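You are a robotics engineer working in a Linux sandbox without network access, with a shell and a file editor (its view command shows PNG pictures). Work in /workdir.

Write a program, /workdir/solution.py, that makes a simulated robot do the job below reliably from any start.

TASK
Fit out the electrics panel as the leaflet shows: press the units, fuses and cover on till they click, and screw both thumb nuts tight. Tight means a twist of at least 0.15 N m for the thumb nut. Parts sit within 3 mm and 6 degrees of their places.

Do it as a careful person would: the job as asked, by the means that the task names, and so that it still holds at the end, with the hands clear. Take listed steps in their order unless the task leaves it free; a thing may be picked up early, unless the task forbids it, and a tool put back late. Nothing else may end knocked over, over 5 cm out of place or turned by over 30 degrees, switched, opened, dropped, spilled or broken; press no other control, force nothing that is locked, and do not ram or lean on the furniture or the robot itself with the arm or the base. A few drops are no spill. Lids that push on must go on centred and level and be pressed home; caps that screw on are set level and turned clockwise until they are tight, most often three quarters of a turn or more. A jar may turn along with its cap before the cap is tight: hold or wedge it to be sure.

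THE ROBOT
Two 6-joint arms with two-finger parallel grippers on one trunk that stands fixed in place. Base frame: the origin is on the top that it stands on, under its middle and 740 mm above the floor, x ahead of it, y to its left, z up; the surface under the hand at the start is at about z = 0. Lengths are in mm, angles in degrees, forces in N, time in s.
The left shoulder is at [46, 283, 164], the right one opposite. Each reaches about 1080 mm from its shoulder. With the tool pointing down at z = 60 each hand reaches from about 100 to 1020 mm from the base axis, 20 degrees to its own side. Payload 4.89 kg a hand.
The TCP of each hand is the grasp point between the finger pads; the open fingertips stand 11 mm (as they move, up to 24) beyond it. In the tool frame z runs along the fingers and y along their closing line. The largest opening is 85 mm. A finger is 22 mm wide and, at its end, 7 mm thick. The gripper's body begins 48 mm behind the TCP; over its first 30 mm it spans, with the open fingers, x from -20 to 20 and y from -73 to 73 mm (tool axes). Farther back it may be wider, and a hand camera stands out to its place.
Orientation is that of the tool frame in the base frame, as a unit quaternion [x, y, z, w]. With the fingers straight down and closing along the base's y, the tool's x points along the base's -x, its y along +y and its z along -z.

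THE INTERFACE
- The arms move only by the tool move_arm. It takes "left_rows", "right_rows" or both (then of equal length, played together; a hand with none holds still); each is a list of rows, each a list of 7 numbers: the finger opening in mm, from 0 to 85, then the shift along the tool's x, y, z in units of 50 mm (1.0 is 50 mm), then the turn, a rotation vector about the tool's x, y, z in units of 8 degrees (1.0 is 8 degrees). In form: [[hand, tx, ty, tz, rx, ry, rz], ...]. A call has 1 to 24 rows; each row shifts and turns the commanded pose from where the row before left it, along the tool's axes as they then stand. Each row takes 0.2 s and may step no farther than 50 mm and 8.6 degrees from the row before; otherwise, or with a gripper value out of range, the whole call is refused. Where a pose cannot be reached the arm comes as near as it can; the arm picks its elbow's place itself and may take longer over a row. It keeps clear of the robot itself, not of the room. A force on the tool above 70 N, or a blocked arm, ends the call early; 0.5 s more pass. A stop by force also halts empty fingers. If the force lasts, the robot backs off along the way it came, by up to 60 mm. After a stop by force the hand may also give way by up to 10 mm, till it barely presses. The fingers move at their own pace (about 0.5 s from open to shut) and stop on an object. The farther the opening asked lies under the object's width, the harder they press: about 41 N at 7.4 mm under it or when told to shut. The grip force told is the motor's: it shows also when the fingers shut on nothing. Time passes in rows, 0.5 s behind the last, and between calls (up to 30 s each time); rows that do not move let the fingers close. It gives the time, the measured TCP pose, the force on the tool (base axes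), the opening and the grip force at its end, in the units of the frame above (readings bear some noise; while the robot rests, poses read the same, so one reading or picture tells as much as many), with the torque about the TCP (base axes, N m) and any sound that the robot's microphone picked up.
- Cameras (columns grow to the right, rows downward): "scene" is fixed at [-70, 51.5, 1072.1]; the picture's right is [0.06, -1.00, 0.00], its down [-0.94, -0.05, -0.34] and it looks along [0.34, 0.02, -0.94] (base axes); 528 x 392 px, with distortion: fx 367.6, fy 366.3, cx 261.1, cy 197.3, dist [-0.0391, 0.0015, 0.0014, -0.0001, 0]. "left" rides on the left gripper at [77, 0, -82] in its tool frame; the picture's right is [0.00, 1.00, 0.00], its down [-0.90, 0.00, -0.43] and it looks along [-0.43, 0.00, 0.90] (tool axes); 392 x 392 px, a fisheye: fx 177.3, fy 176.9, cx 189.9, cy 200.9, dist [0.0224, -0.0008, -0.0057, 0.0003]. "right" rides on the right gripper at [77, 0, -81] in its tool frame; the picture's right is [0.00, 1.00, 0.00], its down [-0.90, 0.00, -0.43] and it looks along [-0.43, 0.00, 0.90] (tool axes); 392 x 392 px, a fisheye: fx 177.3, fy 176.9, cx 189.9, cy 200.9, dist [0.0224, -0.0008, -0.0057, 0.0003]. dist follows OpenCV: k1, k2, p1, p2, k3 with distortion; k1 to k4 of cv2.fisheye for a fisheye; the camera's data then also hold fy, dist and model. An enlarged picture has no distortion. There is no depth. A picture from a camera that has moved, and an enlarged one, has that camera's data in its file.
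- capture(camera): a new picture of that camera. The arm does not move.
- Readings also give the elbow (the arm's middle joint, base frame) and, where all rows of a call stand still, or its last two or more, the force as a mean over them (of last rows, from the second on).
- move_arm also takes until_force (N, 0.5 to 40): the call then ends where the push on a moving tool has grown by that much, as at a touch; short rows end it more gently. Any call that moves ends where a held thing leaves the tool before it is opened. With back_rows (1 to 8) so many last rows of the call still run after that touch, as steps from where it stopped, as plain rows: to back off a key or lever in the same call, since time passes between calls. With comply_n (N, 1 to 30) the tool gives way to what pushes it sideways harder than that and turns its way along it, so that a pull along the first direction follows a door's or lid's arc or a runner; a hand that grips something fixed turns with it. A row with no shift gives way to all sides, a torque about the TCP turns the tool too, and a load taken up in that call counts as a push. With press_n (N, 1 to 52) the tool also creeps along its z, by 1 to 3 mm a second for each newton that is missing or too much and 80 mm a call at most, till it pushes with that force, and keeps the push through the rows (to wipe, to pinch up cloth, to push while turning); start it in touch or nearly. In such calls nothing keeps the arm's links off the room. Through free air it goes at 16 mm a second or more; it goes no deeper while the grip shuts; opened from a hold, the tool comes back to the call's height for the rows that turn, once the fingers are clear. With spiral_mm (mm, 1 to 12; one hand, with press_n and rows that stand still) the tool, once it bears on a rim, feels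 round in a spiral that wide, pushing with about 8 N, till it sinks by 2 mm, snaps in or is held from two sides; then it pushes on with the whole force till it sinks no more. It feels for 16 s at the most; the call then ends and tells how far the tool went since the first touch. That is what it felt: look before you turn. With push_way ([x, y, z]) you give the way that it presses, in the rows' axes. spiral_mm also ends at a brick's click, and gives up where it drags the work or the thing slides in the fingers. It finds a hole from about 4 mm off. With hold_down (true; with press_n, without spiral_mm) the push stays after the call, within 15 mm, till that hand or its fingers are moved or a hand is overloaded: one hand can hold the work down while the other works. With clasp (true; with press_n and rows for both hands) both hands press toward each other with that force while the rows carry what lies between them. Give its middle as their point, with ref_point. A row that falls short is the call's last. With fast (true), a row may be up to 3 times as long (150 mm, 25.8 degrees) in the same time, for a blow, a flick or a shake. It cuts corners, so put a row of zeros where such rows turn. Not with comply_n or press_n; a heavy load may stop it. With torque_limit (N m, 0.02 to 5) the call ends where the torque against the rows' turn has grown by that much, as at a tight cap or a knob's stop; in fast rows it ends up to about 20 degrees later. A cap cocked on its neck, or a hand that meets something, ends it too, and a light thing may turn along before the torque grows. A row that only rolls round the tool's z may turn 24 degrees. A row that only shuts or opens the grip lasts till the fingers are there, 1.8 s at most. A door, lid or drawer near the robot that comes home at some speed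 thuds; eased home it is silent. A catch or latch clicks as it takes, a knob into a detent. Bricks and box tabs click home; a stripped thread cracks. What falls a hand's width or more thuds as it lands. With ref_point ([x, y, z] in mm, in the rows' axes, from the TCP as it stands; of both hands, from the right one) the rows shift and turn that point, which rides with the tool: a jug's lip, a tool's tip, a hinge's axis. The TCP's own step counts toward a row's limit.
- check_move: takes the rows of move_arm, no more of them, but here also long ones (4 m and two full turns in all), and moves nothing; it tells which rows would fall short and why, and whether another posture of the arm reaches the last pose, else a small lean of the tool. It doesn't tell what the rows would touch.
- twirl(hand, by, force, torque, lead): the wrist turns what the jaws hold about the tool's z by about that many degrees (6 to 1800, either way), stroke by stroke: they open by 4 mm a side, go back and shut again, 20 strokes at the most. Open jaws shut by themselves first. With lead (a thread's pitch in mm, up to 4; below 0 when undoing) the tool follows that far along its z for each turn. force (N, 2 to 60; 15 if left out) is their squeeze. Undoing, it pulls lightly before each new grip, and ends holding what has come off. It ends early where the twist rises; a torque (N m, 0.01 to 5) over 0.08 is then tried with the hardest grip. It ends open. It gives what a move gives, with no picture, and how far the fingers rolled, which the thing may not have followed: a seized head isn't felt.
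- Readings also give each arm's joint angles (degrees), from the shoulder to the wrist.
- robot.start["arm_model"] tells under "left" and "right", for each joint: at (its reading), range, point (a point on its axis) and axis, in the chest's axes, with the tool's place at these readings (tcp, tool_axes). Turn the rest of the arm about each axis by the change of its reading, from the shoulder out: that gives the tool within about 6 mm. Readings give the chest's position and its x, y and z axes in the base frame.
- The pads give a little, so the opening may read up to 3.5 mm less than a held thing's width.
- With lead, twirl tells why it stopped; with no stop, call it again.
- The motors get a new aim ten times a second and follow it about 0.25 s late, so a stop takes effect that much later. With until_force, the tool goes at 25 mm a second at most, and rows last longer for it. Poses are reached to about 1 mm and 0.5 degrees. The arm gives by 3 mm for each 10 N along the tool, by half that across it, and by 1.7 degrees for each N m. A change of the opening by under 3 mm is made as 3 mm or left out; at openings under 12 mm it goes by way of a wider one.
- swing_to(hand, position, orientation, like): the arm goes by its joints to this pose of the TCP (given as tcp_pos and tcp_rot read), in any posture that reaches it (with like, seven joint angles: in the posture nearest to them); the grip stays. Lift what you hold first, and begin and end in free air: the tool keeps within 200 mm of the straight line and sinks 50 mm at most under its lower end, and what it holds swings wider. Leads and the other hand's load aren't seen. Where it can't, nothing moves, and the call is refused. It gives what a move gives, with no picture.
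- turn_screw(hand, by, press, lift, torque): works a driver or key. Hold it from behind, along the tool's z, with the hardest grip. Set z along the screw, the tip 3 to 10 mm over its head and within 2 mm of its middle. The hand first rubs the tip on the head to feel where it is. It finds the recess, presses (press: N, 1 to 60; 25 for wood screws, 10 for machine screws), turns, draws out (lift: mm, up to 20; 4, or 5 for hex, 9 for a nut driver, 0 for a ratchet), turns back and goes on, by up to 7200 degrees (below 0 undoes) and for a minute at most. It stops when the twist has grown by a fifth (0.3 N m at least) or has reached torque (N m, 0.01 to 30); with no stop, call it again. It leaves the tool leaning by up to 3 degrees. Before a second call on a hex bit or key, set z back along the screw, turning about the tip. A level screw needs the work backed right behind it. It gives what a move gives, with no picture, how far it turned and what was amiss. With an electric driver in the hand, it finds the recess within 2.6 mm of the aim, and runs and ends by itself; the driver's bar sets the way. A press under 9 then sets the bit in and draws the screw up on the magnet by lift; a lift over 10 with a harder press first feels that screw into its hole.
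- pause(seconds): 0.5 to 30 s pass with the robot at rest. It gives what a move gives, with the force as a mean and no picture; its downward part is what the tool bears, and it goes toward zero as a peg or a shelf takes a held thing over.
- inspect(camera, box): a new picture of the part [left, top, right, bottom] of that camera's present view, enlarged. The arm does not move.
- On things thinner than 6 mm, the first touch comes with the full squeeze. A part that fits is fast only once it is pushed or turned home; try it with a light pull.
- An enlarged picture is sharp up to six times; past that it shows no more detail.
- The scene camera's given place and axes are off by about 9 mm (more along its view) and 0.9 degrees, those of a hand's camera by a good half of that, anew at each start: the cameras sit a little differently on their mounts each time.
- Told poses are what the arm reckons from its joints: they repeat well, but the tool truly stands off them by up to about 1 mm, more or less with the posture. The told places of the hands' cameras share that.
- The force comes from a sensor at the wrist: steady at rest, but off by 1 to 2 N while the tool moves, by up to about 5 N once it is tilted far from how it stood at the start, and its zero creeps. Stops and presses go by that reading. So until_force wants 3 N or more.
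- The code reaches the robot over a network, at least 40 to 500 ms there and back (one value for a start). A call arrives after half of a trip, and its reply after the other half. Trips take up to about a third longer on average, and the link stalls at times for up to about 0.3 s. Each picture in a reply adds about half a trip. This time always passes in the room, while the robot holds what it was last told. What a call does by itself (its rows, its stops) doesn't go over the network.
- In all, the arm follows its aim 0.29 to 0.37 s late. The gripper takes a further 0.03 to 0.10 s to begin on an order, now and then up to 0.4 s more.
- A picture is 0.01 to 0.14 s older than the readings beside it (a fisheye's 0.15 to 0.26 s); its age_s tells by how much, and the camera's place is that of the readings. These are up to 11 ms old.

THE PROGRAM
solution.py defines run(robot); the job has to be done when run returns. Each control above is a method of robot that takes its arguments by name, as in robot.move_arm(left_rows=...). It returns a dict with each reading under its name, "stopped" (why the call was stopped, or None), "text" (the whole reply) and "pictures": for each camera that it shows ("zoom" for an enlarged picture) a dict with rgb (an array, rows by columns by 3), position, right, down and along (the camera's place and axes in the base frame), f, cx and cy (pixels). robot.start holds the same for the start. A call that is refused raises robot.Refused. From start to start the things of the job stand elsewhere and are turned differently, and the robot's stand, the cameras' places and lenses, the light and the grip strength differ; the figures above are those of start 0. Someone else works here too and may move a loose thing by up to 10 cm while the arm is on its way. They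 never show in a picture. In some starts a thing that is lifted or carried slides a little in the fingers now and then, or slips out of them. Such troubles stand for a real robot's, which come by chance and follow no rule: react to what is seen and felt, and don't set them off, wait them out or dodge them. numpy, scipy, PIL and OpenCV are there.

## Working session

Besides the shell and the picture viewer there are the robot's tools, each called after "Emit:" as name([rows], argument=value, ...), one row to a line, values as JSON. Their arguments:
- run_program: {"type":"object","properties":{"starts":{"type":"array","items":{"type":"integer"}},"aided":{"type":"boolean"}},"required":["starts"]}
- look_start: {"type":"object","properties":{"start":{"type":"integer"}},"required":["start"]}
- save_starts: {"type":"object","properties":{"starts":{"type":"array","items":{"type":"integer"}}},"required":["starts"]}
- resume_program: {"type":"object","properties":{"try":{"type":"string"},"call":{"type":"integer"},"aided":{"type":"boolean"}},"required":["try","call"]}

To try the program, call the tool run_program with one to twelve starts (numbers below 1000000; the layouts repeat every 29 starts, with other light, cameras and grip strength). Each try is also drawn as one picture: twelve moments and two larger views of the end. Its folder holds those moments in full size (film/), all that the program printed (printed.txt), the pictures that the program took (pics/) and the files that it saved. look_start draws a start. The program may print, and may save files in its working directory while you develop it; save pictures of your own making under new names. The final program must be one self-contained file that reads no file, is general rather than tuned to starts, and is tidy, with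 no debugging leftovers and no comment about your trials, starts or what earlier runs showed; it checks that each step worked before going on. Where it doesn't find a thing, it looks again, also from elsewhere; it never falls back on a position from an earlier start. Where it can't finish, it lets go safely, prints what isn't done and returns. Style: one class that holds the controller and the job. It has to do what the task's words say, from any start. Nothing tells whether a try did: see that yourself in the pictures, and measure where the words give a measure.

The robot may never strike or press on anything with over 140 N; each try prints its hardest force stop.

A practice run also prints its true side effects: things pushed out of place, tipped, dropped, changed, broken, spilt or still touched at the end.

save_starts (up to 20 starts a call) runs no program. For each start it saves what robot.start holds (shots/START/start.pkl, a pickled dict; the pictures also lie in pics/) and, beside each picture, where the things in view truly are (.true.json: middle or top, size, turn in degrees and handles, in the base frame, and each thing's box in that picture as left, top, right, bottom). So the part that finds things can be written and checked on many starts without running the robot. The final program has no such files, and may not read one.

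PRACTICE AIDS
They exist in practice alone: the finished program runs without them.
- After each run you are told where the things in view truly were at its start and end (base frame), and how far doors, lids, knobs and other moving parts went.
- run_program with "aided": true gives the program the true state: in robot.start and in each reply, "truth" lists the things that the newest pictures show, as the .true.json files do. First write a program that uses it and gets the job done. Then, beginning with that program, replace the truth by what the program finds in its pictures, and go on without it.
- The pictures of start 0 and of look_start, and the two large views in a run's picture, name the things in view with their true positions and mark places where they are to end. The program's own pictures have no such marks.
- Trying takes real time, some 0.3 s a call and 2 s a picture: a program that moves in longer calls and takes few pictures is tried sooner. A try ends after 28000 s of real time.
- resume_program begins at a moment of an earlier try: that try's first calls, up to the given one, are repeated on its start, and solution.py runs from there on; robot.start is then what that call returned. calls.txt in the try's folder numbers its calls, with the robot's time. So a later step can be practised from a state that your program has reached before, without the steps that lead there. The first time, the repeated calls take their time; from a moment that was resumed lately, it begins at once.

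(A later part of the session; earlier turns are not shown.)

```bash
cd /workdir/dev; cat src/a_geom.py src/c_arm.py src/d_things.py
```

```text
import itertools
from types import SimpleNamespace as Record

import cv2
import numpy as np
from scipy.optimize import least_squares
from scipy.sparse.csgraph import dijkstra
from scipy.spatial.transform import Rotation

# ----------------------------------------------------------------------------
# Poses. Lengths are in mm, angles in degrees, poses are 4 x 4 matrices.
# ----------------------------------------------------------------------------

X, Y, Z = np.eye(3)


def unit(v):
    v = np.asarray(v, float)
    return v / np.maximum(np.linalg.norm(v, axis=-1, keepdims=True), 1e-9)


def pose(position=(0, 0, 0), rotation=np.eye(3)):
    T = np.eye(4)
    T[:3, :3], T[:3, 3] = rotation, position
    return T


def turn(vector):
    """The rotation matrix of a rotation vector."""
    return Rotation.from_rotvec(np.radians(vector)).as_matrix()


def turn_of(R):
    """The rotation vector of a rotation matrix."""
    return np.degrees(Rotation.from_matrix(R[..., :3, :3]).as_rotvec())


def angle_between(a, b):
    return np.degrees(np.arccos(np.clip(np.sum(unit(a) * unit(b), -1), -1, 1)))


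def frame(position, z, x):
    """The pose with this z axis whose x axis is nearest to the given one."""
    z = unit(z)
    y = unit(np.cross(z, x))
    return pose(position, np.column_stack([np.cross(y, z), y, z]))


def inverse(T):
    return pose(-T[:3, :3].T @ T[:3, 3], T[:3, :3].T)


def apply(T, points):
    return np.asarray(points, float) @ T[:3, :3].T + T[:3, 3]


def moved(T, shift):
    """T shifted along the axes that it is given in."""
    return pose(T[:3, 3] + shift, T[:3, :3])


def nudged(T, step):
    """T shifted by step[:3] and turned about its own origin by step[3:]."""
    return pose(T[:3, 3] + step[:3], turn(step[3:]) @ T[:3, :3])


def difference(A, B):
    """The step that takes B to A."""
    return np.r_[A[:3, 3] - B[:3, 3], turn_of(A[:3, :3] @ B[:3, :3].T)]


def between(A, B, share):
    return nudged(A, difference(B, A) * share)


def backed(T, distance):
    """The tool's pose that far back along its fingers."""
    return moved(T, -distance * T[:3, 2])


def pointing_down(position, yaw=0.0):
    return pose(position, turn(Z * yaw) @ np.diag([-1.0, 1.0, -1.0]))


# ----------------------------------------------------------------------------
# Shapes. Everything is made of convex solids and of flat marks on them.
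# ----------------------------------------------------------------------------


COLOURS = ("dark", "light", "blue", "red", "orange", "yellow", "green", "mat", "wood")
DIRECTIONS = np.array([[np.sqrt(1 - z * z) * np.cos(2.4 * i), np.sqrt(1 - z * z) * np.sin(2.4 * i), z]
                       for i, z in enumerate(np.linspace(-0.99, 0.99, 100))])


def outline(sides):
    if sides == 4:
        return np.array([[1.0, 1], [-1, 1], [-1, -1], [1, -1]])
    angles = np.arange(sides) * 2 * np.pi / sides
    return np.column_stack([np.cos(angles), np.sin(angles)])


def solid(colour, rings, at=(0, 0), sides=4, rounding=0.0):
    """A convex solid through level rings (z, size along x, size along y), bottom to top."""
    low, high = rings[0][0] + rounding, rings[-1][0] - rounding
    corners = np.array([
        np.c_[at + outline(sides) * (np.array(size) / 2 - rounding), np.full(sides, np.clip(z, low, high))]
        for z, *size in rings])
    walls = unit(np.cross(np.roll(corners, -1, 1)[:-1] - corners[:-1], corners[1:] - corners[:-1]))
    normals = np.vstack([walls.reshape(-1, 3), -Z, Z])
    offsets = (corners.reshape(-1, 3) @ normals.T).max(0) + rounding
    return Record(colour=colour, corners=corners, walls=walls, rounding=rounding, normals=normals, offsets=offsets)


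def box(colour, size, z, at=(0, 0), rounding=0.0):
    return solid(colour, [(z[0], *size), (z[1], *size)], at, 4, rounding)


def drum(colour, diameter, z, at=(0, 0), rounding=0.0, sides=20):
    return solid(colour, [(z[0], diameter, diameter), (z[1], diameter, diameter)], at, sides, rounding)


def mark(size, z, at=(0, 0), sides=4, facing=1, colour=None):
    """A label or the rim of a hole on a level face."""
    return Record(corners=np.c_[at + outline(sides) * np.array(size) / 2, np.full(sides, z)],
                  normal=Z * facing, colour=colour)


def placed(solids, T):
    """The solids as they stand at T."""
    R = T[:3, :3]
    return [Record(colour=s.colour, corners=apply(T, s.corners), walls=s.walls @ R.T, rounding=s.rounding,
                   normals=s.normals @ R.T, offsets=s.offsets + s.normals @ R.T @ T[:3, 3]) for s in solids]


def gaps(points, solids):
    """How far each point is at least from the nearest solid; below 0 inside one."""
    if not solids:
        return np.full(points.shape[:-1], np.inf)
    firsts = np.cumsum([0] + [len(s.offsets) for s in solids[:-1]])
    heights = points @ np.vstack([s.normals for s in solids]).T - np.concatenate([s.offsets for s in solids])
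    return np.maximum.reduceat(heights, firsts, axis=-1).min(-1)


def separation(solids, poses, others):
    """For each pose of the solids: how far they are at least from the others."""
    def beyond(faces, T, bodies):
        normals, corners = np.vstack([s.normals for s in faces]), [s.corners.reshape(-1, 3) for s in bodies]
        rise = np.float32(normals @ T[:, :3]) @ np.float32(np.c_[np.vstack(corners), np.ones(sum(map(len, corners)))].T)
        rise = np.minimum.reduceat(rise, np.cumsum([0] + [len(c) for c in corners[:-1]]), axis=2)
        rise -= np.concatenate([s.offsets for s in faces])[:, None] + [s.rounding for s in bodies]
        return np.maximum.reduceat(rise, np.cumsum([0] + [len(s.offsets) for s in faces[:-1]]), axis=1)

    if not others or not len(poses):
        return np.full(len(poses), np.inf)
    return np.concatenate([np.maximum(beyond(others, T, solids), beyond(solids, np.linalg.inv(T), others).swapaxes(1, 2)).min((1, 2))
                           for T in np.array_split(poses, len(poses) // 300 + 1)])


def heights(points, solids):
    """How high the level tops of the solids are under the points; the table's is 0."""
    result = np.zeros(points.shape[:-1])
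    for s in solids:
        top = s.corners[..., 2].max() + s.rounding
        if top > 0 and s.normals[:, 2].max() > 0.99:
            upright = np.abs(s.normals[:, 2]) < 0.5
            over = (points[..., :2] @ s.normals[upright, :2].T < s.offsets[upright] - 0.7).all(-1)
            result = np.maximum(result, over * top)
    return result


def hidden(points, eye, solids, margin=-0.3):
    """Which points the solids, grown by the margin, hide from the eye."""
    result = np.zeros(len(points), bool)
    rays = eye - points
    for s in solids:
        rate = rays @ s.normals.T
        rate = np.where(np.abs(rate) < 1e-9, 1e-9, rate)
        cross = (s.offsets + margin - 0.35 * s.rounding - points @ s.normals.T) / rate
        enter = np.where(rate < 0, cross, 0).max(1)
        result |= np.maximum(enter, 0) < np.where(rate > 0, cross, 1).min(1).clip(None, 1)
    return result


def edges_of(solids, marks, step):
    """Points along all edges, with the way of the edge and the normals of the faces that meet there."""
    lines = []
    for s in solids:
        rings, sides = s.corners.shape[:2]
        faces = np.concatenate([np.tile(s.normals[-2], (1, sides, 1)), s.walls, np.tile(s.normals[-1], (1, sides, 1))])
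        for r, k in itertools.product(range(rings), range(sides)):
            start = s.corners[r, k]
            lines.append((start, s.corners[r, (k + 1) % sides], faces[r, k], faces[r + 1, k], s.rounding))
            if r + 1 < rings:
                lines.append((start, s.corners[r + 1, k], s.walls[r, k - 1], s.walls[r, k], s.rounding))
    for m in marks:
        lines += [(a, b, m.normal, m.normal, 0.0) for a, b in zip(m.corners, np.roll(m.corners, -1, 0))]
    rows = []
    for a, b, n1, n2, rounding in lines:
        count = max(1, int(np.linalg.norm(b - a) / step + 0.37))
        rows += [(a + (b - a) * (i + 0.5) / count, (b - a) / count, n1, n2, rounding) for i in range(count)]
    points, pieces, n1, n2, rounding = (np.array(column) for column in zip(*rows))
    bend = np.sum(n1 * n2, 1)
    return Record(points=points, ways=unit(pieces), lengths=np.linalg.norm(pieces, axis=1), n1=n1, n2=n2, rounding=rounding,
                  flat=bend > 0.9999, smooth=(bend > 0.9) & (bend <= 0.9999))


def edge_trust(edges, rays):
    """How much each edge counts when seen along the rays (0 if it does not show), and whether it is an outline."""
    d1, d2 = np.sum(edges.n1 * rays, -1), np.sum(edges.n2 * rays, -1)
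    rim = (d1 > 0) != (d2 > 0)
    crease = (~edges.smooth & (np.minimum(d1, d2) > 0.15)) * 0.5 / (1 + edges.rounding) ** 2
    return np.where(edges.flat, d1 > 0.25, np.maximum(rim, crease)), rim


def sketch_of(solids, marks, step):
    """Edge points with the length that each stands for, seen from each of the DIRECTIONS."""
    e = edges_of(solids, marks, step)
    points = e.points + e.rounding[:, None] * unit(e.n1 + e.n2)
    lengths = np.array([edge_trust(e, way)[0] * ~hidden(points, 1000 * way, solids) * np.linalg.norm(np.cross(e.ways, way), axis=1)
                        for way in DIRECTIONS]) * e.lengths
    used = lengths.any(0)
    return Record(points=np.float32(points[used]), ways=np.float32(e.ways[used]), lengths=np.float32(lengths[:, used]),
                  usual=lengths.sum(1).mean())


def skin_of(solids, marks, step):
    """Patches all over the outside, with their areas and colours and the directions that each can be seen from."""
    rows = []
    for s in solids:
        ends = [np.broadcast_to(ring.mean(0), ring.shape) for ring in s.corners[[0, -1]]]
        rings, sides = np.array([ends[0], *s.corners, ends[1]]), s.corners.shape[1]
        faces = [np.tile(s.normals[-2], (sides, 1)), *s.walls, np.tile(s.normals[-1], (sides, 1))]
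        for r, k in itertools.product(range(len(faces)), range(sides)):
            a, b, c, d = rings[r, k - 1], rings[r, k], rings[r + 1, k - 1], rings[r + 1, k]
            up = int(np.linalg.norm(c + d - a - b) / 2 / step) + 1
            for share in (np.arange(up) + 0.5) / up:
                left, right = a + (c - a) * share, b + (d - b) * share
                across = int(np.linalg.norm(right - left) / step) + 1
                area = np.linalg.norm(np.cross(right - left, c + d - a - b)) / (2 * up * across)
                rows += [(left + (right - left) * (i + 0.5) / across + s.rounding * faces[r][k - 1], faces[r][k - 1],
                          area * (1 + s.rounding / 10), COLOURS.index(s.colour)) for i in range(across)]
    points, normals, areas, colours = (np.array(column) for column in zip(*rows))
    for m in marks:
        inside = np.all(np.abs(points - m.corners.mean(0)) < np.ptp(m.corners, axis=0) / 2 + 0.1 * Z, axis=1)
        colours[inside] = COLOURS.index(m.colour)
    outside = gaps(points + 0.2 * normals, solids) > 0.1
    points, normals, areas, colours = points[outside], normals[outside], areas[outside], colours[outside]
    seen = [~hidden(points + 0.2 * normals, 1000 * way, solids, 0.0) for way in DIRECTIONS]
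    return Record(points=points.astype(np.float32), facing=(normals * areas[:, None]).astype(np.float32),
                  colours=colours, seen=np.array(seen, np.float32))


def shape(solids, marks=(), step=2.5, patch=None, centred=False):
    """Solids and marks with their edges and, given a patch size, their skin. A centred one is lowered by half its height."""
    if centred:
        lowering = pose(-Z * max(s.corners[..., 2].max() + s.rounding for s in solids) / 2)
        solids = placed(solids, lowering)
        marks = [Record(**{**vars(m), "corners": apply(lowering, m.corners)}) for m in marks]
    edges = edges_of(solids, marks, step)
    hull = np.vstack([s.corners.reshape(-1, 3) + s.rounding * way for s in solids for way in (*np.eye(3), *-np.eye(3))])
    return Record(solids=list(solids), edges=edges, skin=patch and skin_of(solids, marks, patch),
                  sketch=patch and sketch_of(solids, marks, patch),
                  hull=np.unique(hull.round(2), axis=0), size=np.ptp(hull, axis=0))


# ----------------------------------------------------------------------------
# The robot's build. The right arm is the mirror image of the left one.
# ----------------------------------------------------------------------------

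HANDS = ("left", "right")
OTHER = {"left": "right", "right": "left"}
SIDE = {"left": 1.0, "right": -1.0}
ARM_BASE = np.array([60.0, 420.0, 163.9])
UPPER_ARM, FOREARM, WRIST_ASIDE, WRIST_AHEAD, HAND_LENGTH = 425.0, 392.0, 134.0, 100.0, 242.0
JOINT_RANGE = np.array([[-166, 166], [-90, 108], [14, 160], [-62, 269], [12, 166], [-171, 171]], float)
JOINT_SWING = np.array([12.0, 12.0, 8.0, 5.0, 4.0, 3.0])  # mm that a degree of each joint moves the hand
FIXED_BALLS, TRUNK_BALLS, WRIST_BALLS = 7, 16, 32  # where base and shoulder end, the upper arm ends, the wrist begins
LEAST_REACH = 120.0  # with the wrist nearer to the base's axis the arm may flip over
TRAVEL_HEIGHT = 135.0  # clears any loose thing, wherever it may have been moved
NO_BALLS = np.zeros((0, 4))
RESTING = np.array([-32.0, -15.0, 105.0, 90.0, 90.0, 0.0])
STOWED = np.array([122.0, -15.0, 50.0, 35.0, 90.0, 60.0])
ROOM = [box("mat", (3000, 3000), (-50, 0)), box("light", (3000, 100), (0, 2000), (0, 800)),
        box("light", (100, 3000), (0, 2000), (830, 0))]
UNSEEN = [box("dark", (800, 1400), (0, 160), (600, 0)), box("dark", (500, 1000), (0, 275), (750, 0))]
STAND = ([drum("dark", 112, (0, 60), sides=12), drum("dark", 90, (60, 85), sides=12),
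          box("dark", (224, 56), (82, 105), (-38, 0)), box("dark", (170, 140), (780, 950), (-120, 0))]
         + placed([drum("dark", 40, (0, 760), sides=8)], frame((8, 0, 100), (-0.28, 0, 1), X))
         + [solid("dark", rings, ARM_BASE[:2] * [1, s], 16) for s in (1, -1)
            for rings in ([(0, 154, 154), (20, 154, 154), (60, 124, 124)], [(0, 124, 124), (235, 124, 124)])])


def arm_links(hand, joints):
    """For rows of joint angles: the tool's poses, and the arm's links as (start, end, radius, number of balls)."""
    q1, q2, q3, q4, q5, q6 = np.radians(np.atleast_2d(joints)).T[..., None]
    s = SIDE[hand]
    base = ARM_BASE * [1, s, 1] + 0 * q1
    out, aside = np.cos(q1) * X - s * np.sin(q1) * Y, -np.sin(q1) * X - s * np.cos(q1) * Y
    elbow = base + UPPER_ARM * (np.sin(q2) * out + np.cos(q2) * Z)
    wrist1 = elbow + FOREARM * (np.sin(q2 + q3) * out + np.cos(q2 + q3) * Z)
    pitch = q2 + q3 - q4
    ahead, up = np.cos(pitch) * out - np.sin(pitch) * Z, np.sin(pitch) * out + np.cos(pitch) * Z
    wrist2 = wrist1 + WRIST_ASIDE * aside
    wrist3 = wrist2 + WRIST_AHEAD * ahead
    z = np.cos(q5) * aside - np.sin(q5) * up
    x = s * np.sin(q6) * np.cross(z, ahead) - np.cos(q6) * ahead
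    tools = np.tile(np.eye(4), (len(z), 1, 1))
    tools[:, :3] = np.stack([x, np.cross(z, x), z, wrist3 + HAND_LENGTH * z], -1)
    links = [(base - 150 * Z, base + 15 * Z, 68, 4), (base + 70 * aside, base + 150 * aside, 66, 3),
             (base + 138 * aside, elbow + 138 * aside, 52, 9), (elbow, elbow + 150 * aside, 66, 4),
             (elbow, wrist1, 47, 9), (wrist1 - 15 * aside, wrist1 + 70 * aside, 46, 3),
             (wrist2 - 20 * ahead, wrist2 + 50 * ahead, 46, 3), (wrist3 - 20 * z, wrist3 + 100 * z, 46, 4)]
    return tools, links


def wrist_reach(joints):
    _, q2, q3, q4, _, _ = np.radians(joints).T
    return UPPER_ARM * np.sin(q2) + FOREARM * np.sin(q2 + q3) + WRIST_AHEAD * np.cos(q2 + q3 - q4)


def solve_arm(hand, T):
    """The joint angles that put the tool at T, elbow up; None if there are none within their ranges."""
    mirror = np.array([1, SIDE[hand], 1])
    x, z = T[:3, 0] * mirror, T[:3, 2] * mirror
    wrist3 = T[:3, 3] * mirror - HAND_LENGTH * z - ARM_BASE
    radius = np.hypot(*wrist3[:2])
    if radius < np.hypot(WRIST_ASIDE, LEAST_REACH):
        return None
    bearing = np.arctan2(wrist3[1], wrist3[0]) + np.arcsin(WRIST_ASIDE / radius)
    out, aside = np.array([np.cos(bearing), np.sin(bearing), 0]), np.array([np.sin(bearing), -np.cos(bearing), 0])
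    q5 = np.arccos(np.clip(z @ aside, -0.9999, 0.9999))
    up = (np.cos(q5) * aside - z) / np.sin(q5)
    pitch = np.arctan2(up @ out, up[2])
    ahead = np.cos(pitch) * out - np.sin(pitch) * Z
    wrist1 = wrist3 - WRIST_AHEAD * ahead
    u, v = wrist1 @ out, wrist1[2]
    bend = (u * u + v * v - UPPER_ARM ** 2 - FOREARM ** 2) / (2 * UPPER_ARM * FOREARM)
    if abs(bend) > 1:
        return None
    q3 = np.arccos(bend)
    q2 = np.arctan2(u, v) - np.arctan2(FOREARM * np.sin(q3), UPPER_ARM + FOREARM * bend)
    q6 = np.arctan2(x @ np.cross(z, ahead), -x @ ahead)
    middle = JOINT_RANGE.mean(1)
    q = (np.degrees([-bearing, q2, q3, q2 + q3 - pitch, q5, q6]) - middle + 180) % 360 - 180 + middle
    return q if np.all((q >= JOINT_RANGE[:, 0]) & (q <= JOINT_RANGE[:, 1])) else None


def tip_reach(opening):
    """How far the fingertips stand beyond the TCP; they move on an arc."""
    return np.sqrt(57.15 ** 2 - (opening / 2 - 4.93) ** 2) - 32.75


def beam(start, end, width, thickness, pieces):
    """A link of the gripper between two points (y, z) of the tool frame, in pieces for closer tests."""
    a, b = np.r_[0, start], np.r_[0, end]
    cuts = np.linspace(-thickness / 2, np.linalg.norm(b - a) + thickness / 2, pieces + 1)
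    return placed([box("dark", (width, thickness), z) for z in zip(cuts, cuts[1:])], frame(a, b - a, X))


def gripper(opening):
    """The solids of a hand in its tool frame: two pads, their carriers, the links, and four for body and camera."""
    inner, tip = opening / 2, tip_reach(opening)
    pivot = np.array([inner + 7.5, tip - 44.5])
    swing = np.radians(46) * (1 - opening / 85)
    knuckle = np.array([30.6 + 32 * np.cos(swing - 0.13), -84 + 32 * np.sin(swing - 0.13)])
    solids = [box("light", (22, 7.4), (tip - 37.5, tip), (0, s * (inner + 3.7))) for s in (1, -1)]
    solids += [box("dark", (16, 8), (tip - 40, tip - 7), (0, s * (inner + 10.5))) for s in (1, -1)]
    for s in (1, -1):
        heel = (pivot + [18, -6.5]) * [s, 1]
        solids += (beam(pivot * [s, 1], heel, 28, 12, 1) + beam((13.2 * s, -78), pivot * [s, 1], 39, 12, 2)
                   + beam(heel, knuckle * [s, 1], 28, 13, 3))
    return solids + [solid("dark", [(-100, 75, 85), (-63, 36, 62)]), drum("dark", 84, (-200, -100), sides=12),
                     box("dark", (18, 35), (-128, -82), (-45, 0)), box("dark", (66, 30), (-122, -80), (68, 0))]


def fingers(opening, width):
    """The solids of a hand whose pads fill the room that they sweep in shutting to the width."""
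    span, tip = (opening - width) / 2 + 7.4, tip_reach(width)
    return [box("light", (22, span), (tip - 37.5, tip), (0, s * (width + span) / 2)) for s in (1, -1)] + gripper(opening)[2:]


def pad_shape(opening):
    """The two pads as they look: a light plate under dark rubber, rounded at the tip."""
    inner, tip = opening / 2 + 0.1, tip_reach(opening)
    return shape([solid(colour, [(tip - back, width, b - a) for back, width in ((37.5, 22), (4.7, 22), (1.4, 19.2), (0, 12.6))],
                        (0, s * (inner + (a + b) / 2)))
                  for s in (1, -1) for colour, a, b in (("dark", 0, 1.45), ("light", 1.45, 6.6))], step=1)


def hand_balls(opening):
    """Balls (x, y, z, radius) that wrap a hand."""
    inner, tip = opening / 2, tip_reach(opening)
    fingers = [(0, s * y, z, r) for s in (1, -1)
               for y, z, r in [(inner + 6, tip - 10, 16), (inner + 15, tip - 40, 24), (inner / 2 + 30, -70, 28)]]
    return np.array(fingers + [(0, 0, -100, 48), (-45, 0, -98, 34), (82, 0, -98, 30), (50, 0, -115, 25)])


def arm_balls(hand, joints, extra):
    """For rows of joint angles: the middles and the radii of balls that wrap the arm and the extra ones on its tool."""
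    tools, links = arm_links(hand, joints)
    middles = [np.linspace(start, end, count, axis=1) for start, end, _, count in links]
    middles.append(extra[:, :3] @ tools[:, :3, :3].transpose(0, 2, 1) + tools[:, None, :3, 3])
    return np.concatenate(middles, 1), np.concatenate([np.full(count, r) for *_, r, count in links] + [extra[:, 3]])


def shaded(points, eye, middles, radii):
    """Which points the balls hide from the eye."""
    rays = points - eye
    shares = np.clip(rays @ (middles - eye).T / np.sum(rays ** 2, 1)[:, None], 0, 1)
    return (np.linalg.norm(eye + shares[..., None] * rays[:, None] - middles, axis=2) < radii).any(1)


def camera_pose(picture):
    return frame(picture["position"], picture["along"], picture["right"])


def fisheye_window(lens, ray, radius):
    """The part of a fisheye's picture that shows a ball at the end of the ray, kept to what can be enlarged."""
    angle, half = np.arctan2(np.hypot(*ray[:2]), ray[2]), max(0.09, np.arctan(radius / np.linalg.norm(ray)))
    middle = unit(ray[:2]) * angle * (1 + sum(k * angle ** (2 * i + 2) for i, k in enumerate(lens["dist"])))
    for _ in range(60):
        corner = np.abs(middle) + half
        if corner.max() > 1.03 or np.tan(min(np.hypot(*corner), 1.5)) * unit(corner).max() > 2.05:
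            middle = middle * 0.97
    corners = (middle + [[-half], [half]]) * lens["f"] + [lens["cx"], lens["cy"]]
    return corners.clip(0, len(lens["rgb"])).round().astype(int).ravel().tolist()


# ----------------------------------------------------------------------------
# The things of the job. The panel's frame lies on the table under its middle,
# x toward the leaflet. A part's frame has z up and x across as it is fitted.
# ----------------------------------------------------------------------------

BOARD_TOP, PANEL_TOP, SOCKET_TOP, BLOCK_TOP, TRAY_TOP, STUD_TOP = 12.0, 32.0, 44.0, 46.0, 54.0, 140.0
SOCKETS = {"ignition unit": ((58, -85), (14.2, 30.2)), "regulator": ((4, -85), (16.2, 20.2)),
           "flasher": ((-52, -105), (11.2, 16.2)), "relay": ((-52, -40), (20.2, 20.2))}
SLOTS = {"red": (-48, 108), "blue": (-48, 84), "yellow": (-48, 60), "green": (-48, 36)}
BLOCK, TRAY = (-48, 72), (50, 55)
HOLDERS = {"ignition unit": (75, -225), "regulator": (75, -320), "flasher": (-20, -320), "relay": (-20, -225)}
BAR_REST, HOLDER_TOP = (-15, 262), 22.0
STUDS = [(50, 126), (50, -16)]
PLUG_LENGTH, BLADE_LENGTH = 9.0, 7.0

PANEL = shape(
    [box("light", np.add(hole, 10.2), (PANEL_TOP, SOCKET_TOP), at) for at, hole in SOCKETS.values()]
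    + [box("light", (28, 98.2), (37.5, BLOCK_TOP), BLOCK), box("light", (38, 108), (PANEL_TOP, 37.5), BLOCK),
       box("dark", (54.2, 121.2), (PANEL_TOP, TRAY_TOP), TRAY)]
    + [drum("light", 6.2, (PANEL_TOP + 12, STUD_TOP), at, sides=16) for at in STUDS],
    [mark(hole, SOCKET_TOP, at, colour="dark") for at, hole in SOCKETS.values()]
    + [mark((47.8, 114.8), TRAY_TOP, TRAY, colour="dark")]
    + [mark((14.8, 2.2), BLOCK_TOP, at, colour="dark") for at in SLOTS.values()]
    + [mark((11.5, 17.5), PANEL_TOP, (-76, at[1]), colour=colour) for colour, at in SLOTS.items()]
    + [mark((9.6, 9.6), 33.7, (x, y), 12, colour="light") for x in (80, -80) for y in (130, -130)], patch=4)
BOARD = ([box("red", (190, 290), (BOARD_TOP, PANEL_TOP - 1)), box("dark", (182, 282), (BOARD_TOP, PANEL_TOP)), box("wood", (310, 740), (0, BOARD_TOP), (-20, 0)),
          box("wood", (32, 160), (BOARD_TOP, 20), (-140, 262))]
         + [box(colour, (13, 19), (BOARD_TOP, PANEL_TOP + 0.1), (-76, at[1])) for colour, at in SLOTS.items()]
         + [box("wood", (40, 8), (BOARD_TOP, HOLDER_TOP), np.add(BAR_REST, (0, y))) for y in (40, -40)]
         + [box("wood", np.add(SOCKETS[name][1], 14), (BOARD_TOP, HOLDER_TOP), at) for name, at in HOLDERS.items()])
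PLATE = shape([box("dark", (178, 278), (PANEL_TOP - 1, PANEL_TOP))], patch=14)
LEAFLET = [solid("light", [(0, 384, 420), (263, 2, 420)], (191, 0))]
LEAFLET_FOOT = shape(placed([box("light", (14, 420), (-3, 0), (7, 0))], pose(Z * 2, turn(Y * -54))), patch=12)
BASKET = shape([solid("orange", [(0, 280, 210), (85, 300, 230)]), box("blue", (190, 150), (0, 120))], patch=16)


def plug(name):
    size = np.subtract(SOCKETS[name][1], 0.2)
    return solid("dark", [(0, *(size - 2)), (2, *size), (PLUG_LENGTH + 0.5, *size)])


def fuse(colour):
    return ([box(colour, (19, 4.7), (BLADE_LENGTH, 17.5)), box(colour, (18.8, 6), (17, 19.3))]
            + [box("light", (5.4, 0.6), (0, BLADE_LENGTH + 0.5), (x, 0)) for x in (4.6, -4.6)])


SHAPES = {
    "ignition unit": shape([box("blue", (24.2, 62.1), (9, 51), rounding=3.2), plug("ignition unit")],
                           [mark((17, 55), 51, colour="dark")], 2.5, 5, True),
    "regulator": shape([box("light", (26, 46), (9, 33)), plug("regulator")]
                       + [box("light", (26, 2.2), (32.5, 43), (0, 6.25 * (i - 3.5))) for i in range(8)], (), 2.5, 5.3, True),
    "flasher": shape([solid("orange", [(14, 30, 30), (40, 30, 30), (43, 25.8, 25.8)], sides=20),
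                      drum("dark", 29.9, (9, 14)), plug("flasher")], (), 2.3, 5, True),
    "relay": shape([box("dark", (28, 28), (9, 37), rounding=2), plug("relay")], (), 2, 3.5, True),
    **{colour + " fuse": shape(fuse(colour), [mark((1.6, 1.6), 19.3, (x, 0), colour="light") for x in (5.5, -5.5)], 1.2, 2.2, True) for colour in SLOTS},
    "cover": shape([box("dark", (35, 105), (0, 25.7))], [mark((28.6, 98.6), 0, facing=-1, colour="dark")], 3.5, 6, True),
    "battery": shape([box("light", (46, 113), (0, 72.9)), box("blue", (46, 113), (72, 85), rounding=1),
                      box("red", (10, 13), (84, 91), (-16.5, 47)), box("dark", (10, 13), (84, 91), (-16.5, -47))],
                     (), 4, 9, True),
    "clamp bar": shape([box("light", (18.2, 164), (0, 8))],
                       [mark((6.5, 6.5), z, (0, y), 12, way, "dark") for y in (71, -71) for z, way in ((8, 1), (0, -1))], 4, 5, True),
    "thumb nut": shape([drum("dark", 23, (4, 14), sides=16), drum("dark", 13.5, (0, 4.5), sides=16)],
                       [mark((6.6, 6.6), z, sides=12, facing=way, colour="dark") for z, way in ((14, 1), (0, -1))], 1.7, 3.5, True),
}


def new_parts():
    """The parts in the leaflet's order. Each has the spot of the panel that its underside goes to, the heights at
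    which it enters and sits, in how many turned positions it fits, and the pairs of faces that it can be held by."""
    def part(name, spot, mouth, height, turns, *holds):
        model = SHAPES[name]
        middles = np.linspace(-1, 1, int(model.size.max() / np.sort(model.size)[1] + 0.8) + 2)[1:-1]
        long = np.eye(3)[model.size.argmax()] * model.size.max() / 2
        balls = middles[:, None] * long * 1.3
        radius = np.linalg.norm(model.hull[:, None] - balls, axis=2).min(1).max()
        homes = {**{key: (*at, HOLDER_TOP - PLUG_LENGTH) for key, at in HOLDERS.items()}, "clamp bar": (*BAR_REST, HOLDER_TOP)}
        home = pose(homes[name] + Z * model.size[2] / 2) if name in homes else None
        return Record(name=name, shape=model, home=home, radius=np.linalg.norm(model.hull, axis=1).max(), holds=holds,
                      balls=np.c_[balls, np.full(len(balls), radius)], pose=None, hand=None, in_hand=None, fitted=False,
                      examined=False, last_at=None, misses=[], picks=0, passes=0, snags=0, clicks=name not in ("battery", "clamp bar", "thumb nut"),
                      seat=pose((*spot, height + model.size[2] / 2)), depth=mouth - height,
                      turns=[pose(rotation=turn(Z * a)) for a in range(0, 360, 360 // turns)])

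    def hold(bearing, width, breadth, low, high):
        return Record(axis=turn(Z * bearing) @ X, width=width, breadth=breadth, low=low, high=high, deepest=np.inf)

    plugged, spots = (SOCKET_TOP, SOCKET_TOP - PLUG_LENGTH), {name: spot for name, (spot, _) in SOCKETS.items()}
    return [part("ignition unit", spots["ignition unit"], *plugged, 2, hold(0, 24, 56, 12, 49), hold(90, 62, 18, 12, 49)),
            part("regulator", spots["regulator"], *plugged, 2, hold(0, 26, 46, 9, 43), hold(90, 46, 26, 9, 43)),
            part("flasher", spots["flasher"], *plugged, 2, hold(0, 30, 0, 9, 40)),
            part("relay", spots["relay"], *plugged, 4, hold(0, 28, 24, 11, 35), hold(90, 28, 24, 11, 35)),
            *[part(colour + " fuse", spot, BLOCK_TOP, BLOCK_TOP - BLADE_LENGTH, 2, hold(90, 6, 19, 7, 19.3), hold(0, 19, 4.7, 7, 19.3))
              for colour, spot in SLOTS.items()],
            part("cover", BLOCK, BLOCK_TOP, 37.5, 2, hold(0, 35, 105, 0, 25.5)),
            part("battery", TRAY, TRAY_TOP, PANEL_TOP, 1, hold(0, 46, 113, 0, 85)),
            part("clamp bar", TRAY, STUD_TOP, PANEL_TOP + 85, 2, hold(0, 18, 164, 0, 8)),
            *[part("thumb nut", spot, STUD_TOP, PANEL_TOP + 93, 12, hold(0, 23, 0, 4, 14)) for spot in STUDS]]


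def misses_at(part, point):
    """How often the part was looked for in vain at the point."""
    return sum(np.linalg.norm(point - miss) < part.radius + 5 for miss in part.misses)


def distinct(part, poses):
    """Leaves out the poses that are much like an earlier one."""
    kept, turns = [], np.array(part.turns)
    for T in poses:
        if all(np.linalg.norm(turn_of(inverse(other) @ T @ turns), axis=1).min() > 14 for other in kept):
            kept.append(T)
    return kept


PANEL_SPOTS = [(0, -80, 40), (-10, 72, 40)]
STATIONS = [("left", (450, 100)), ("left", (450, 330)), ("left", (320, 260)), ("right", (450, -170)),
            ("right", (450, -400)), ("right", (320, -330)), ("right", (200, -100)), ("right", (210, 170))]
```

```bash
cd /workdir/dev; cat src/f_grasp.py src/m_move.py
```

```text
# ----------------------------------------------------------------------------
# Ways to hold a part. A grasp is the tool's pose in the part's frame.
# ----------------------------------------------------------------------------

HALF_TURN = pose(rotation=turn(Z * 180))
RELEASE = 6.0  # how much wider than a part the fingers open to let go of it


def face_of(part, hold):
    """A grid over the face that a pad may press on, in the plane through the part's middle."""
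    up = hold.low + (np.arange(16) + 0.5) / 16 * (hold.high - hold.low) - part.shape.size[2] / 2
    across = ((np.arange(21) + 0.5) / 21 - 0.5) * (hold.breadth or 8)
    return up[:, None, None] * Z + across[:, None] * np.cross(Z, hold.axis)


def firmness(part, hold, tools):
    """How well these grasps hold: more for a large patch under the pads, less for one beside the part's middle."""
    inside = np.einsum("nij,abj->nabi", np.linalg.inv(tools)[:, :3], np.insert(face_of(part, hold), 3, 1, axis=2))
    aside = inside[..., 0]
    under = (np.abs(aside) < 11) & (inside[..., 2] < tip_reach(hold.width))
    if not hold.breadth:
        under &= under.all(2, keepdims=True)
    area = under.mean((1, 2)) * (hold.high - hold.low) * (hold.breadth or 8)
    lever = np.sum(aside * under, (1, 2)) / (under.sum((1, 2)) + 1e-9) + np.einsum("ni,ni->n", tools[:, :3, 0], tools[:, :3, 3])
    return np.where(area > 14, 0.5 * np.log(area.clip(1, 400) / 400) - np.abs(lever) / 25, -np.inf)


def grasps_of(part, hold, way, centred=False):
    """Grasps by a pair of faces with the fingers along the way, at all depths and places that hold."""
    R = frame((0, 0, 0), way, np.cross(hold.axis, way))[:3, :3]
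    aside, _, along = (face_of(part, hold).reshape(-1, 3) @ R).T
    bites = [bite for bite in np.geomspace(3.5, 28, 14) if bite < np.ptp(along) + 6]
    places = [0] if centred else aside.mean() + np.linspace(-1, 1, 15) * min(np.ptp(aside) / 2 + 8, 35)
    tools = np.array([pose(R @ (s, 0, along.min() + bite - tip_reach(hold.width)), R) for bite in bites for s in places])
    worth = firmness(part, hold, tools) - 0.5 * np.maximum(5 - np.repeat(bites, len(places)), 0)
    return Record(hold=hold, tools=tools[worth > -np.inf], worth=worth[worth > -np.inf])


def can_fit_by(part, hold, grasps, slack=0.0):
    """Which grasps come from above, near the part's middle, and no deeper than its place allows."""
    nut, tips = part.name == "thumb nut", grasps[:, :3, 3] + grasps[:, :3, 2] * tip_reach(hold.width)
    lean, off = angle_between(grasps[:, :3, 2], -Z), np.linalg.norm((tips - 5 * grasps[:, :3, 2])[:, :2], axis=1)
    bite = part.shape.size[2] / 2 - tips[:, 2] + 8 * np.sin(np.radians(lean))
    return (lean < (6 if nut else 20)) & (off < (1.5 if nut else 8) + slack / 2) & (bite < hold.deepest + slack)


def holds_of(part, axis, count):
    """The part's pairs of faces; of a round one, that many from this axis on."""
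    if part.holds[0].breadth:
        return part.holds
    return [Record(**{**vars(part.holds[0]), "axis": turn(Z * 180 * i / count) @ axis}) for i in range(count)]


def top_grasps(part, axis):
    """The grasps from above by which a part can be fitted."""
    groups = [grasps_of(part, hold, -Z, centred=True) for hold in holds_of(part, axis, 2)]
    return [Record(hold=g.hold, tools=g.tools[fine], worth=g.worth[fine])
            for g in groups for fine in [can_fit_by(part, g.hold, g.tools)] if fine.any()]


def room_beside(hold, tools, other):
    """The gaps between fingers that hold a part at each of the tools and those that come for it by the other grasps."""
    mine, theirs = gripper(hold.width)[:4], fingers(other.hold.width + 10, other.hold.width)[:4]
    poses = np.linalg.inv(tools)[:, None] @ other.tools
    crossing = angle_between(poses[..., :3, 2], Z) < 55
    return np.where(crossing, -np.inf, separation(theirs, poses.reshape(-1, 4, 4), mine).reshape(crossing.shape))


def handover_worth(gap):
    return np.where(gap > 0.6, 0.35 * np.log(gap.clip(0.1, 4) / 4), -np.inf)


def onward_worth(part, hold, tools):
    """How well the other hand could take the part from above out of each of these grasps."""
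    return np.max([(other.worth + handover_worth(room_beside(hold, tools, other))).max(1) for other in top_grasps(part, hold.axis)], 0)


class PanelFitter:
    """Fits out the electrics panel. A step that fails raises RuntimeError and is tried again."""

    def __init__(self, robot):
        self.robot = robot
        self.reading = robot.start
        self.random = np.random.default_rng(0)
        self.aim = {hand: self.tool(hand) for hand in HANDS}
        self.jaws = {hand: 85.0 for hand in HANDS}
        self.held = {hand: None for hand in HANDS}
        self.lens = {hand: robot.start["pictures"][hand] for hand in HANDS}
        self.told_mount = {hand: inverse(self.tool(hand)) @ camera_pose(self.lens[hand]) for hand in HANDS}
        self.mount = dict(self.told_mount)
        self.fixtures = {"room": ROOM + STAND, "unseen": UNSEEN}
        self.cast, self.panel = {}, {}
        self.parts = new_parts()
        self.surveyed = self.clicked = False

    # ------------------------------------------------------------------------
    # Readings and plain moves
    # ------------------------------------------------------------------------

    def tool(self, hand):
        return pose(self.reading[hand + "_tcp_pos"], Rotation.from_quat(self.reading[hand + "_tcp_rot"]).as_matrix())

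    def joints(self, hand):
        return np.delete(np.array(self.reading[hand + "_joint angles"], float), 2)

    def opening(self, hand):
        return self.reading[hand + "_opening"]

    def force(self, hand):
        return np.array(self.reading.get(hand + "_mean force") or self.reading[hand + "_contact_force"], float)

    def call(self, control, **arguments):
        try:
            self.reading = getattr(self.robot, control)(**arguments)
        except self.robot.Refused as refusal:
            raise RuntimeError(f"{control} was refused: {refusal}") from refusal
        self.clicked |= any(sound in str(self.reading.get("heard")) for sound in ("snap", "click"))
        return self.reading

    def take_aim(self, hand):
        """After a call that ended by feel, the aim is where the tool would spring to without its load."""
        T = self.tool(hand)
        self.aim[hand] = moved(T, -T[:3, :3] @ (self.force(hand) @ T[:3, :3] * [0.15, 0.15, 0.3]))

    def follow(self, hand, poses, **options):
        """Plays the poses as rows. Returns why that stopped, or None."""
        for first in range(0, len(poses), 24):
            some = poses[first:first + 24]
            steps = [inverse(A) @ B for A, B in zip([self.aim[hand]] + some, some)]
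            rows = [np.r_[self.jaws[hand], step[:3, 3] / 50, turn_of(step) / 8].tolist() for step in steps]
            stopped = self.call("move_arm", **{hand + "_rows": rows}, **options)["stopped"]
            self.aim[hand] = some[-1]
            if stopped or "press_n" in options:
                self.take_aim(hand)
            if stopped:
                return stopped
        return None

    def line(self, A, B, step=48.0):
        change = difference(B, A)
        count = int(max(np.linalg.norm(change[:3]) / step, np.linalg.norm(change[3:]) / min(8.0, step / 3))) + 1
        return [nudged(A, change * (i + 1) / count) for i in range(count)]

    def travel(self, hand, poses, exact):
        """Moves through free air. If it has to be exact, what is left over at the end is made up for."""
        goal = poses[-1]
        for _ in range(3):
            stopped = self.follow(hand, poses + [goal] * (exact < 2))
            if stopped:
                raise RuntimeError(f"the {hand} hand was stopped: {stopped}")
            miss = difference(goal, self.tool(hand))
            if max(np.linalg.norm(miss[:3]), np.linalg.norm(miss[3:])) <= exact:
                return
            self.aim[hand] = self.tool(hand)
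            poses = self.line(self.aim[hand], goal)
        if np.linalg.norm(miss[:3]) > exact + 4:
            raise RuntimeError(f"the {hand} hand falls short")

    def slide(self, hand, T, step=48.0, exact=4.0):
        self.travel(hand, self.line(self.aim[hand], T, step), exact)

    def rest(self, hand, rows=2):
        self.follow(hand, [self.aim[hand]] * rows)

    def grip(self, hand, opening):
        self.jaws[hand] = float(np.clip(opening, 0, 85))
        self.rest(hand, 1)
        return self.opening(hand)

    def feel(self, hand, T, force=4.0, step=2.0):
        """Goes toward T till it touches something. Tells whether it did."""
        return self.follow(hand, self.line(self.aim[hand], T, step), until_force=force) is not None

    # ------------------------------------------------------------------------
    # Keeping clear of things
    # ------------------------------------------------------------------------

    def obstacles(self, but=None, near=None):
        """The solids of all that is known, or of what is near (a point, a distance)."""
        solids = [s for group in self.fixtures.values() for s in group]
        for part in self.parts:
            if part.pose is not None and part is not but and not part.hand:
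                solids += placed(part.shape.solids, part.pose)
        return [s for s in solids if near is None or gaps(near[0], [s]) < near[1]]

    def load_balls(self, hand):
        balls, part = hand_balls(self.opening(hand)), self.held[hand]
        if part:
            balls = np.vstack([balls, np.c_[apply(part.in_hand, part.balls[:, :3]), part.balls[:, 3]]])
        return balls

    def room(self, hand, joints, balls, solids, other=None):
        """For rows of joint angles: the least gap from the arm and the balls on its tool to the solids, itself and the other arm."""
        middles, radii = arm_balls(hand, joints, balls)
        least = (gaps(middles[:, FIXED_BALLS:], solids) - radii[FIXED_BALLS:]).min(1)
        pairs = [(slice(WRIST_BALLS, None), middles[:, :TRUNK_BALLS], radii[:TRUNK_BALLS])]
        if other is not None:
            pairs.append((slice(None), *arm_balls(OTHER[hand], other, self.load_balls(OTHER[hand]))))
        for mine, theirs, their_radii in pairs:
            apart = np.linalg.norm(middles[:, mine, None] - theirs[:, None], axis=-1)
            least = np.minimum(least, (apart - radii[mine, None] - their_radii).min((1, 2)))
        return least

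    def route(self, hand, goal):
        """Joint angles along a clear way to the goal that keeps above all loose things; None if none is found."""
        ends = np.array([self.joints(hand), goal])
        around = self.load_balls(hand), self.obstacles(), self.joints(OTHER[hand])
        rooms, tools = self.room(hand, ends, *around), arm_links(hand, ends)[0]

        def clear(joints, wanted):
            places = arm_links(hand, joints)[0][:, :3, 3]
            away = places[:, None] - tools[:, :3, 3]
            margin = (rooms - 2 + np.linalg.norm(away, axis=2) * wanted / 180).min(1).clip(None, wanted)
            high = (places[:, 2] > TRAVEL_HEIGHT - 15) | (np.linalg.norm(away[..., :2], axis=2).min(1) < 15)
            steady = wrist_reach(joints) > min(LEAST_REACH, wrist_reach(ends[0])) - 5
            return high & steady & (self.room(hand, joints, *around) >= margin)

        def leg(a, b):
            return np.linspace(a, b, int(np.abs((b - a) * JOINT_SWING).max() / 12) + 2)

        raised = [solve_arm(hand, moved(T, Z * (height - T[2, 3])))
                  for T in tools for height in (TRAVEL_HEIGHT, 190, 250, 330, 450) if height > T[2, 3]]
        known = np.array([*ends, *(q for q in raised if q is not None)])
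        for count, wanted in ((0, 22), (200, 22), (300, 10)):
            shares = self.random.uniform(-0.3, 1.3, (count, 1)).clip(0, 1)
            extra = ends[0] + shares * (ends[1] - ends[0]) + self.random.normal(0, 35, (count, 6)) * self.random.random((count, 1))
            nodes = np.vstack([known, extra.clip(*JOINT_RANGE.T)])
            nodes = np.vstack([ends, nodes[2:][clear(nodes, wanted)[2:]]])
            lengths = np.linalg.norm((nodes[:, None] - nodes) * JOINT_SWING, axis=2) + 40
            checked = set()
            while len(checked) < 400:
                before = dijkstra(lengths, indices=1, return_predecessors=True)[1]
                path = [0]
                while path[-1] not in (1, -9999):
                    path.append(before[path[-1]])
                if path[-1] != 1:
                    break
                for a, b in set(zip(path, path[1:])) - checked:
                    checked.add((a, b))
                    way = leg(nodes[a], nodes[b])
                    if not all(clear(some, wanted).all() for some in (way[len(way) // 8 // 2::len(way) // 8 + 1], way)):
                        lengths[a, b] = lengths[b, a] = np.inf
                if np.isfinite(lengths[path[:-1], path[1:]]).all():
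                    return np.vstack([leg(nodes[a], nodes[b]) for a, b in zip(path, path[1:])])
        return None

    def go(self, hand, T, opening=None, exact=4.0):
        """Takes the tool to T by a clear way. The fingers narrow before it, or widen after it."""
        if opening is not None and opening < self.jaws[hand]:
            self.grip(hand, opening)
        goal = solve_arm(hand, T)
        way = None if goal is None else self.route(hand, goal)
        if way is None:
            raise RuntimeError(f"there is no clear way for the {hand} hand")
        poses, last = [], self.aim[hand]
        tools = list(arm_links(hand, way)[0][:-1]) + [T]
        for here, ahead in zip(tools, tools[1:]):
            if len(self.line(last, ahead)) > 1:
                poses += self.line(last, here)
                last = here
        self.travel(hand, poses + self.line(last, T), exact)
        if opening not in (None, self.jaws[hand]):
            self.grip(hand, opening)

    def park(self, hand, joints=RESTING):
        if np.abs(self.joints(hand) - joints).max() > 3:
            self.go(hand, arm_links(hand, joints)[0][0])

    def make_room(self, hand, point):
        """Takes the other arm out of the way of work at the point."""
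        other = OTHER[hand]
        if np.linalg.norm(point[:2] - ARM_BASE[:2] * [1, SIDE[other]]) < 380:
            self.park(other, STOWED)
        elif self.joints(other)[0] < 100:
            self.park(other)

    # ------------------------------------------------------------------------
    # Pictures
    # ------------------------------------------------------------------------

    def look(self, hand, point, radius):
        """An enlarged picture, from where the hand is, of a ball round the point."""
        window = fisheye_window(self.lens[hand], apply(inverse(self.tool(hand) @ self.mount[hand]), point), radius)
        picture = self.robot.inspect(camera=hand, box=window)["pictures"]["zoom"]
        tool = camera_pose(picture) @ inverse(self.told_mount[hand])
        return Record(rgb=picture["rgb"], f=picture["f"], centre=np.array([picture["cx"], picture["cy"]]),
                      hand=hand, tool=tool, camera=tool @ self.mount[hand], tones={},
                      screens=placed(gripper(self.opening(hand))[:-1], tool), arms=self.arms_in_view(hand, self.joints(hand)))

    def arms_in_view(self, hand, joints):
        own = arm_balls(hand, joints, NO_BALLS)
        other = arm_balls(OTHER[hand], self.joints(OTHER[hand]), hand_balls(self.opening(OTHER[hand])))
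        return np.vstack([own[0][0, :TRUNK_BALLS], other[0][0]]), np.r_[own[1][:TRUNK_BALLS], other[1]]

    def camera_at(self, hand, position, yaw):
        """The pose, fingers down, that puts the hand's camera at the position."""
        T = pointing_down((0, 0, 0), yaw)
        return moved(T, position - (T @ self.mount[hand])[:3, 3])
```

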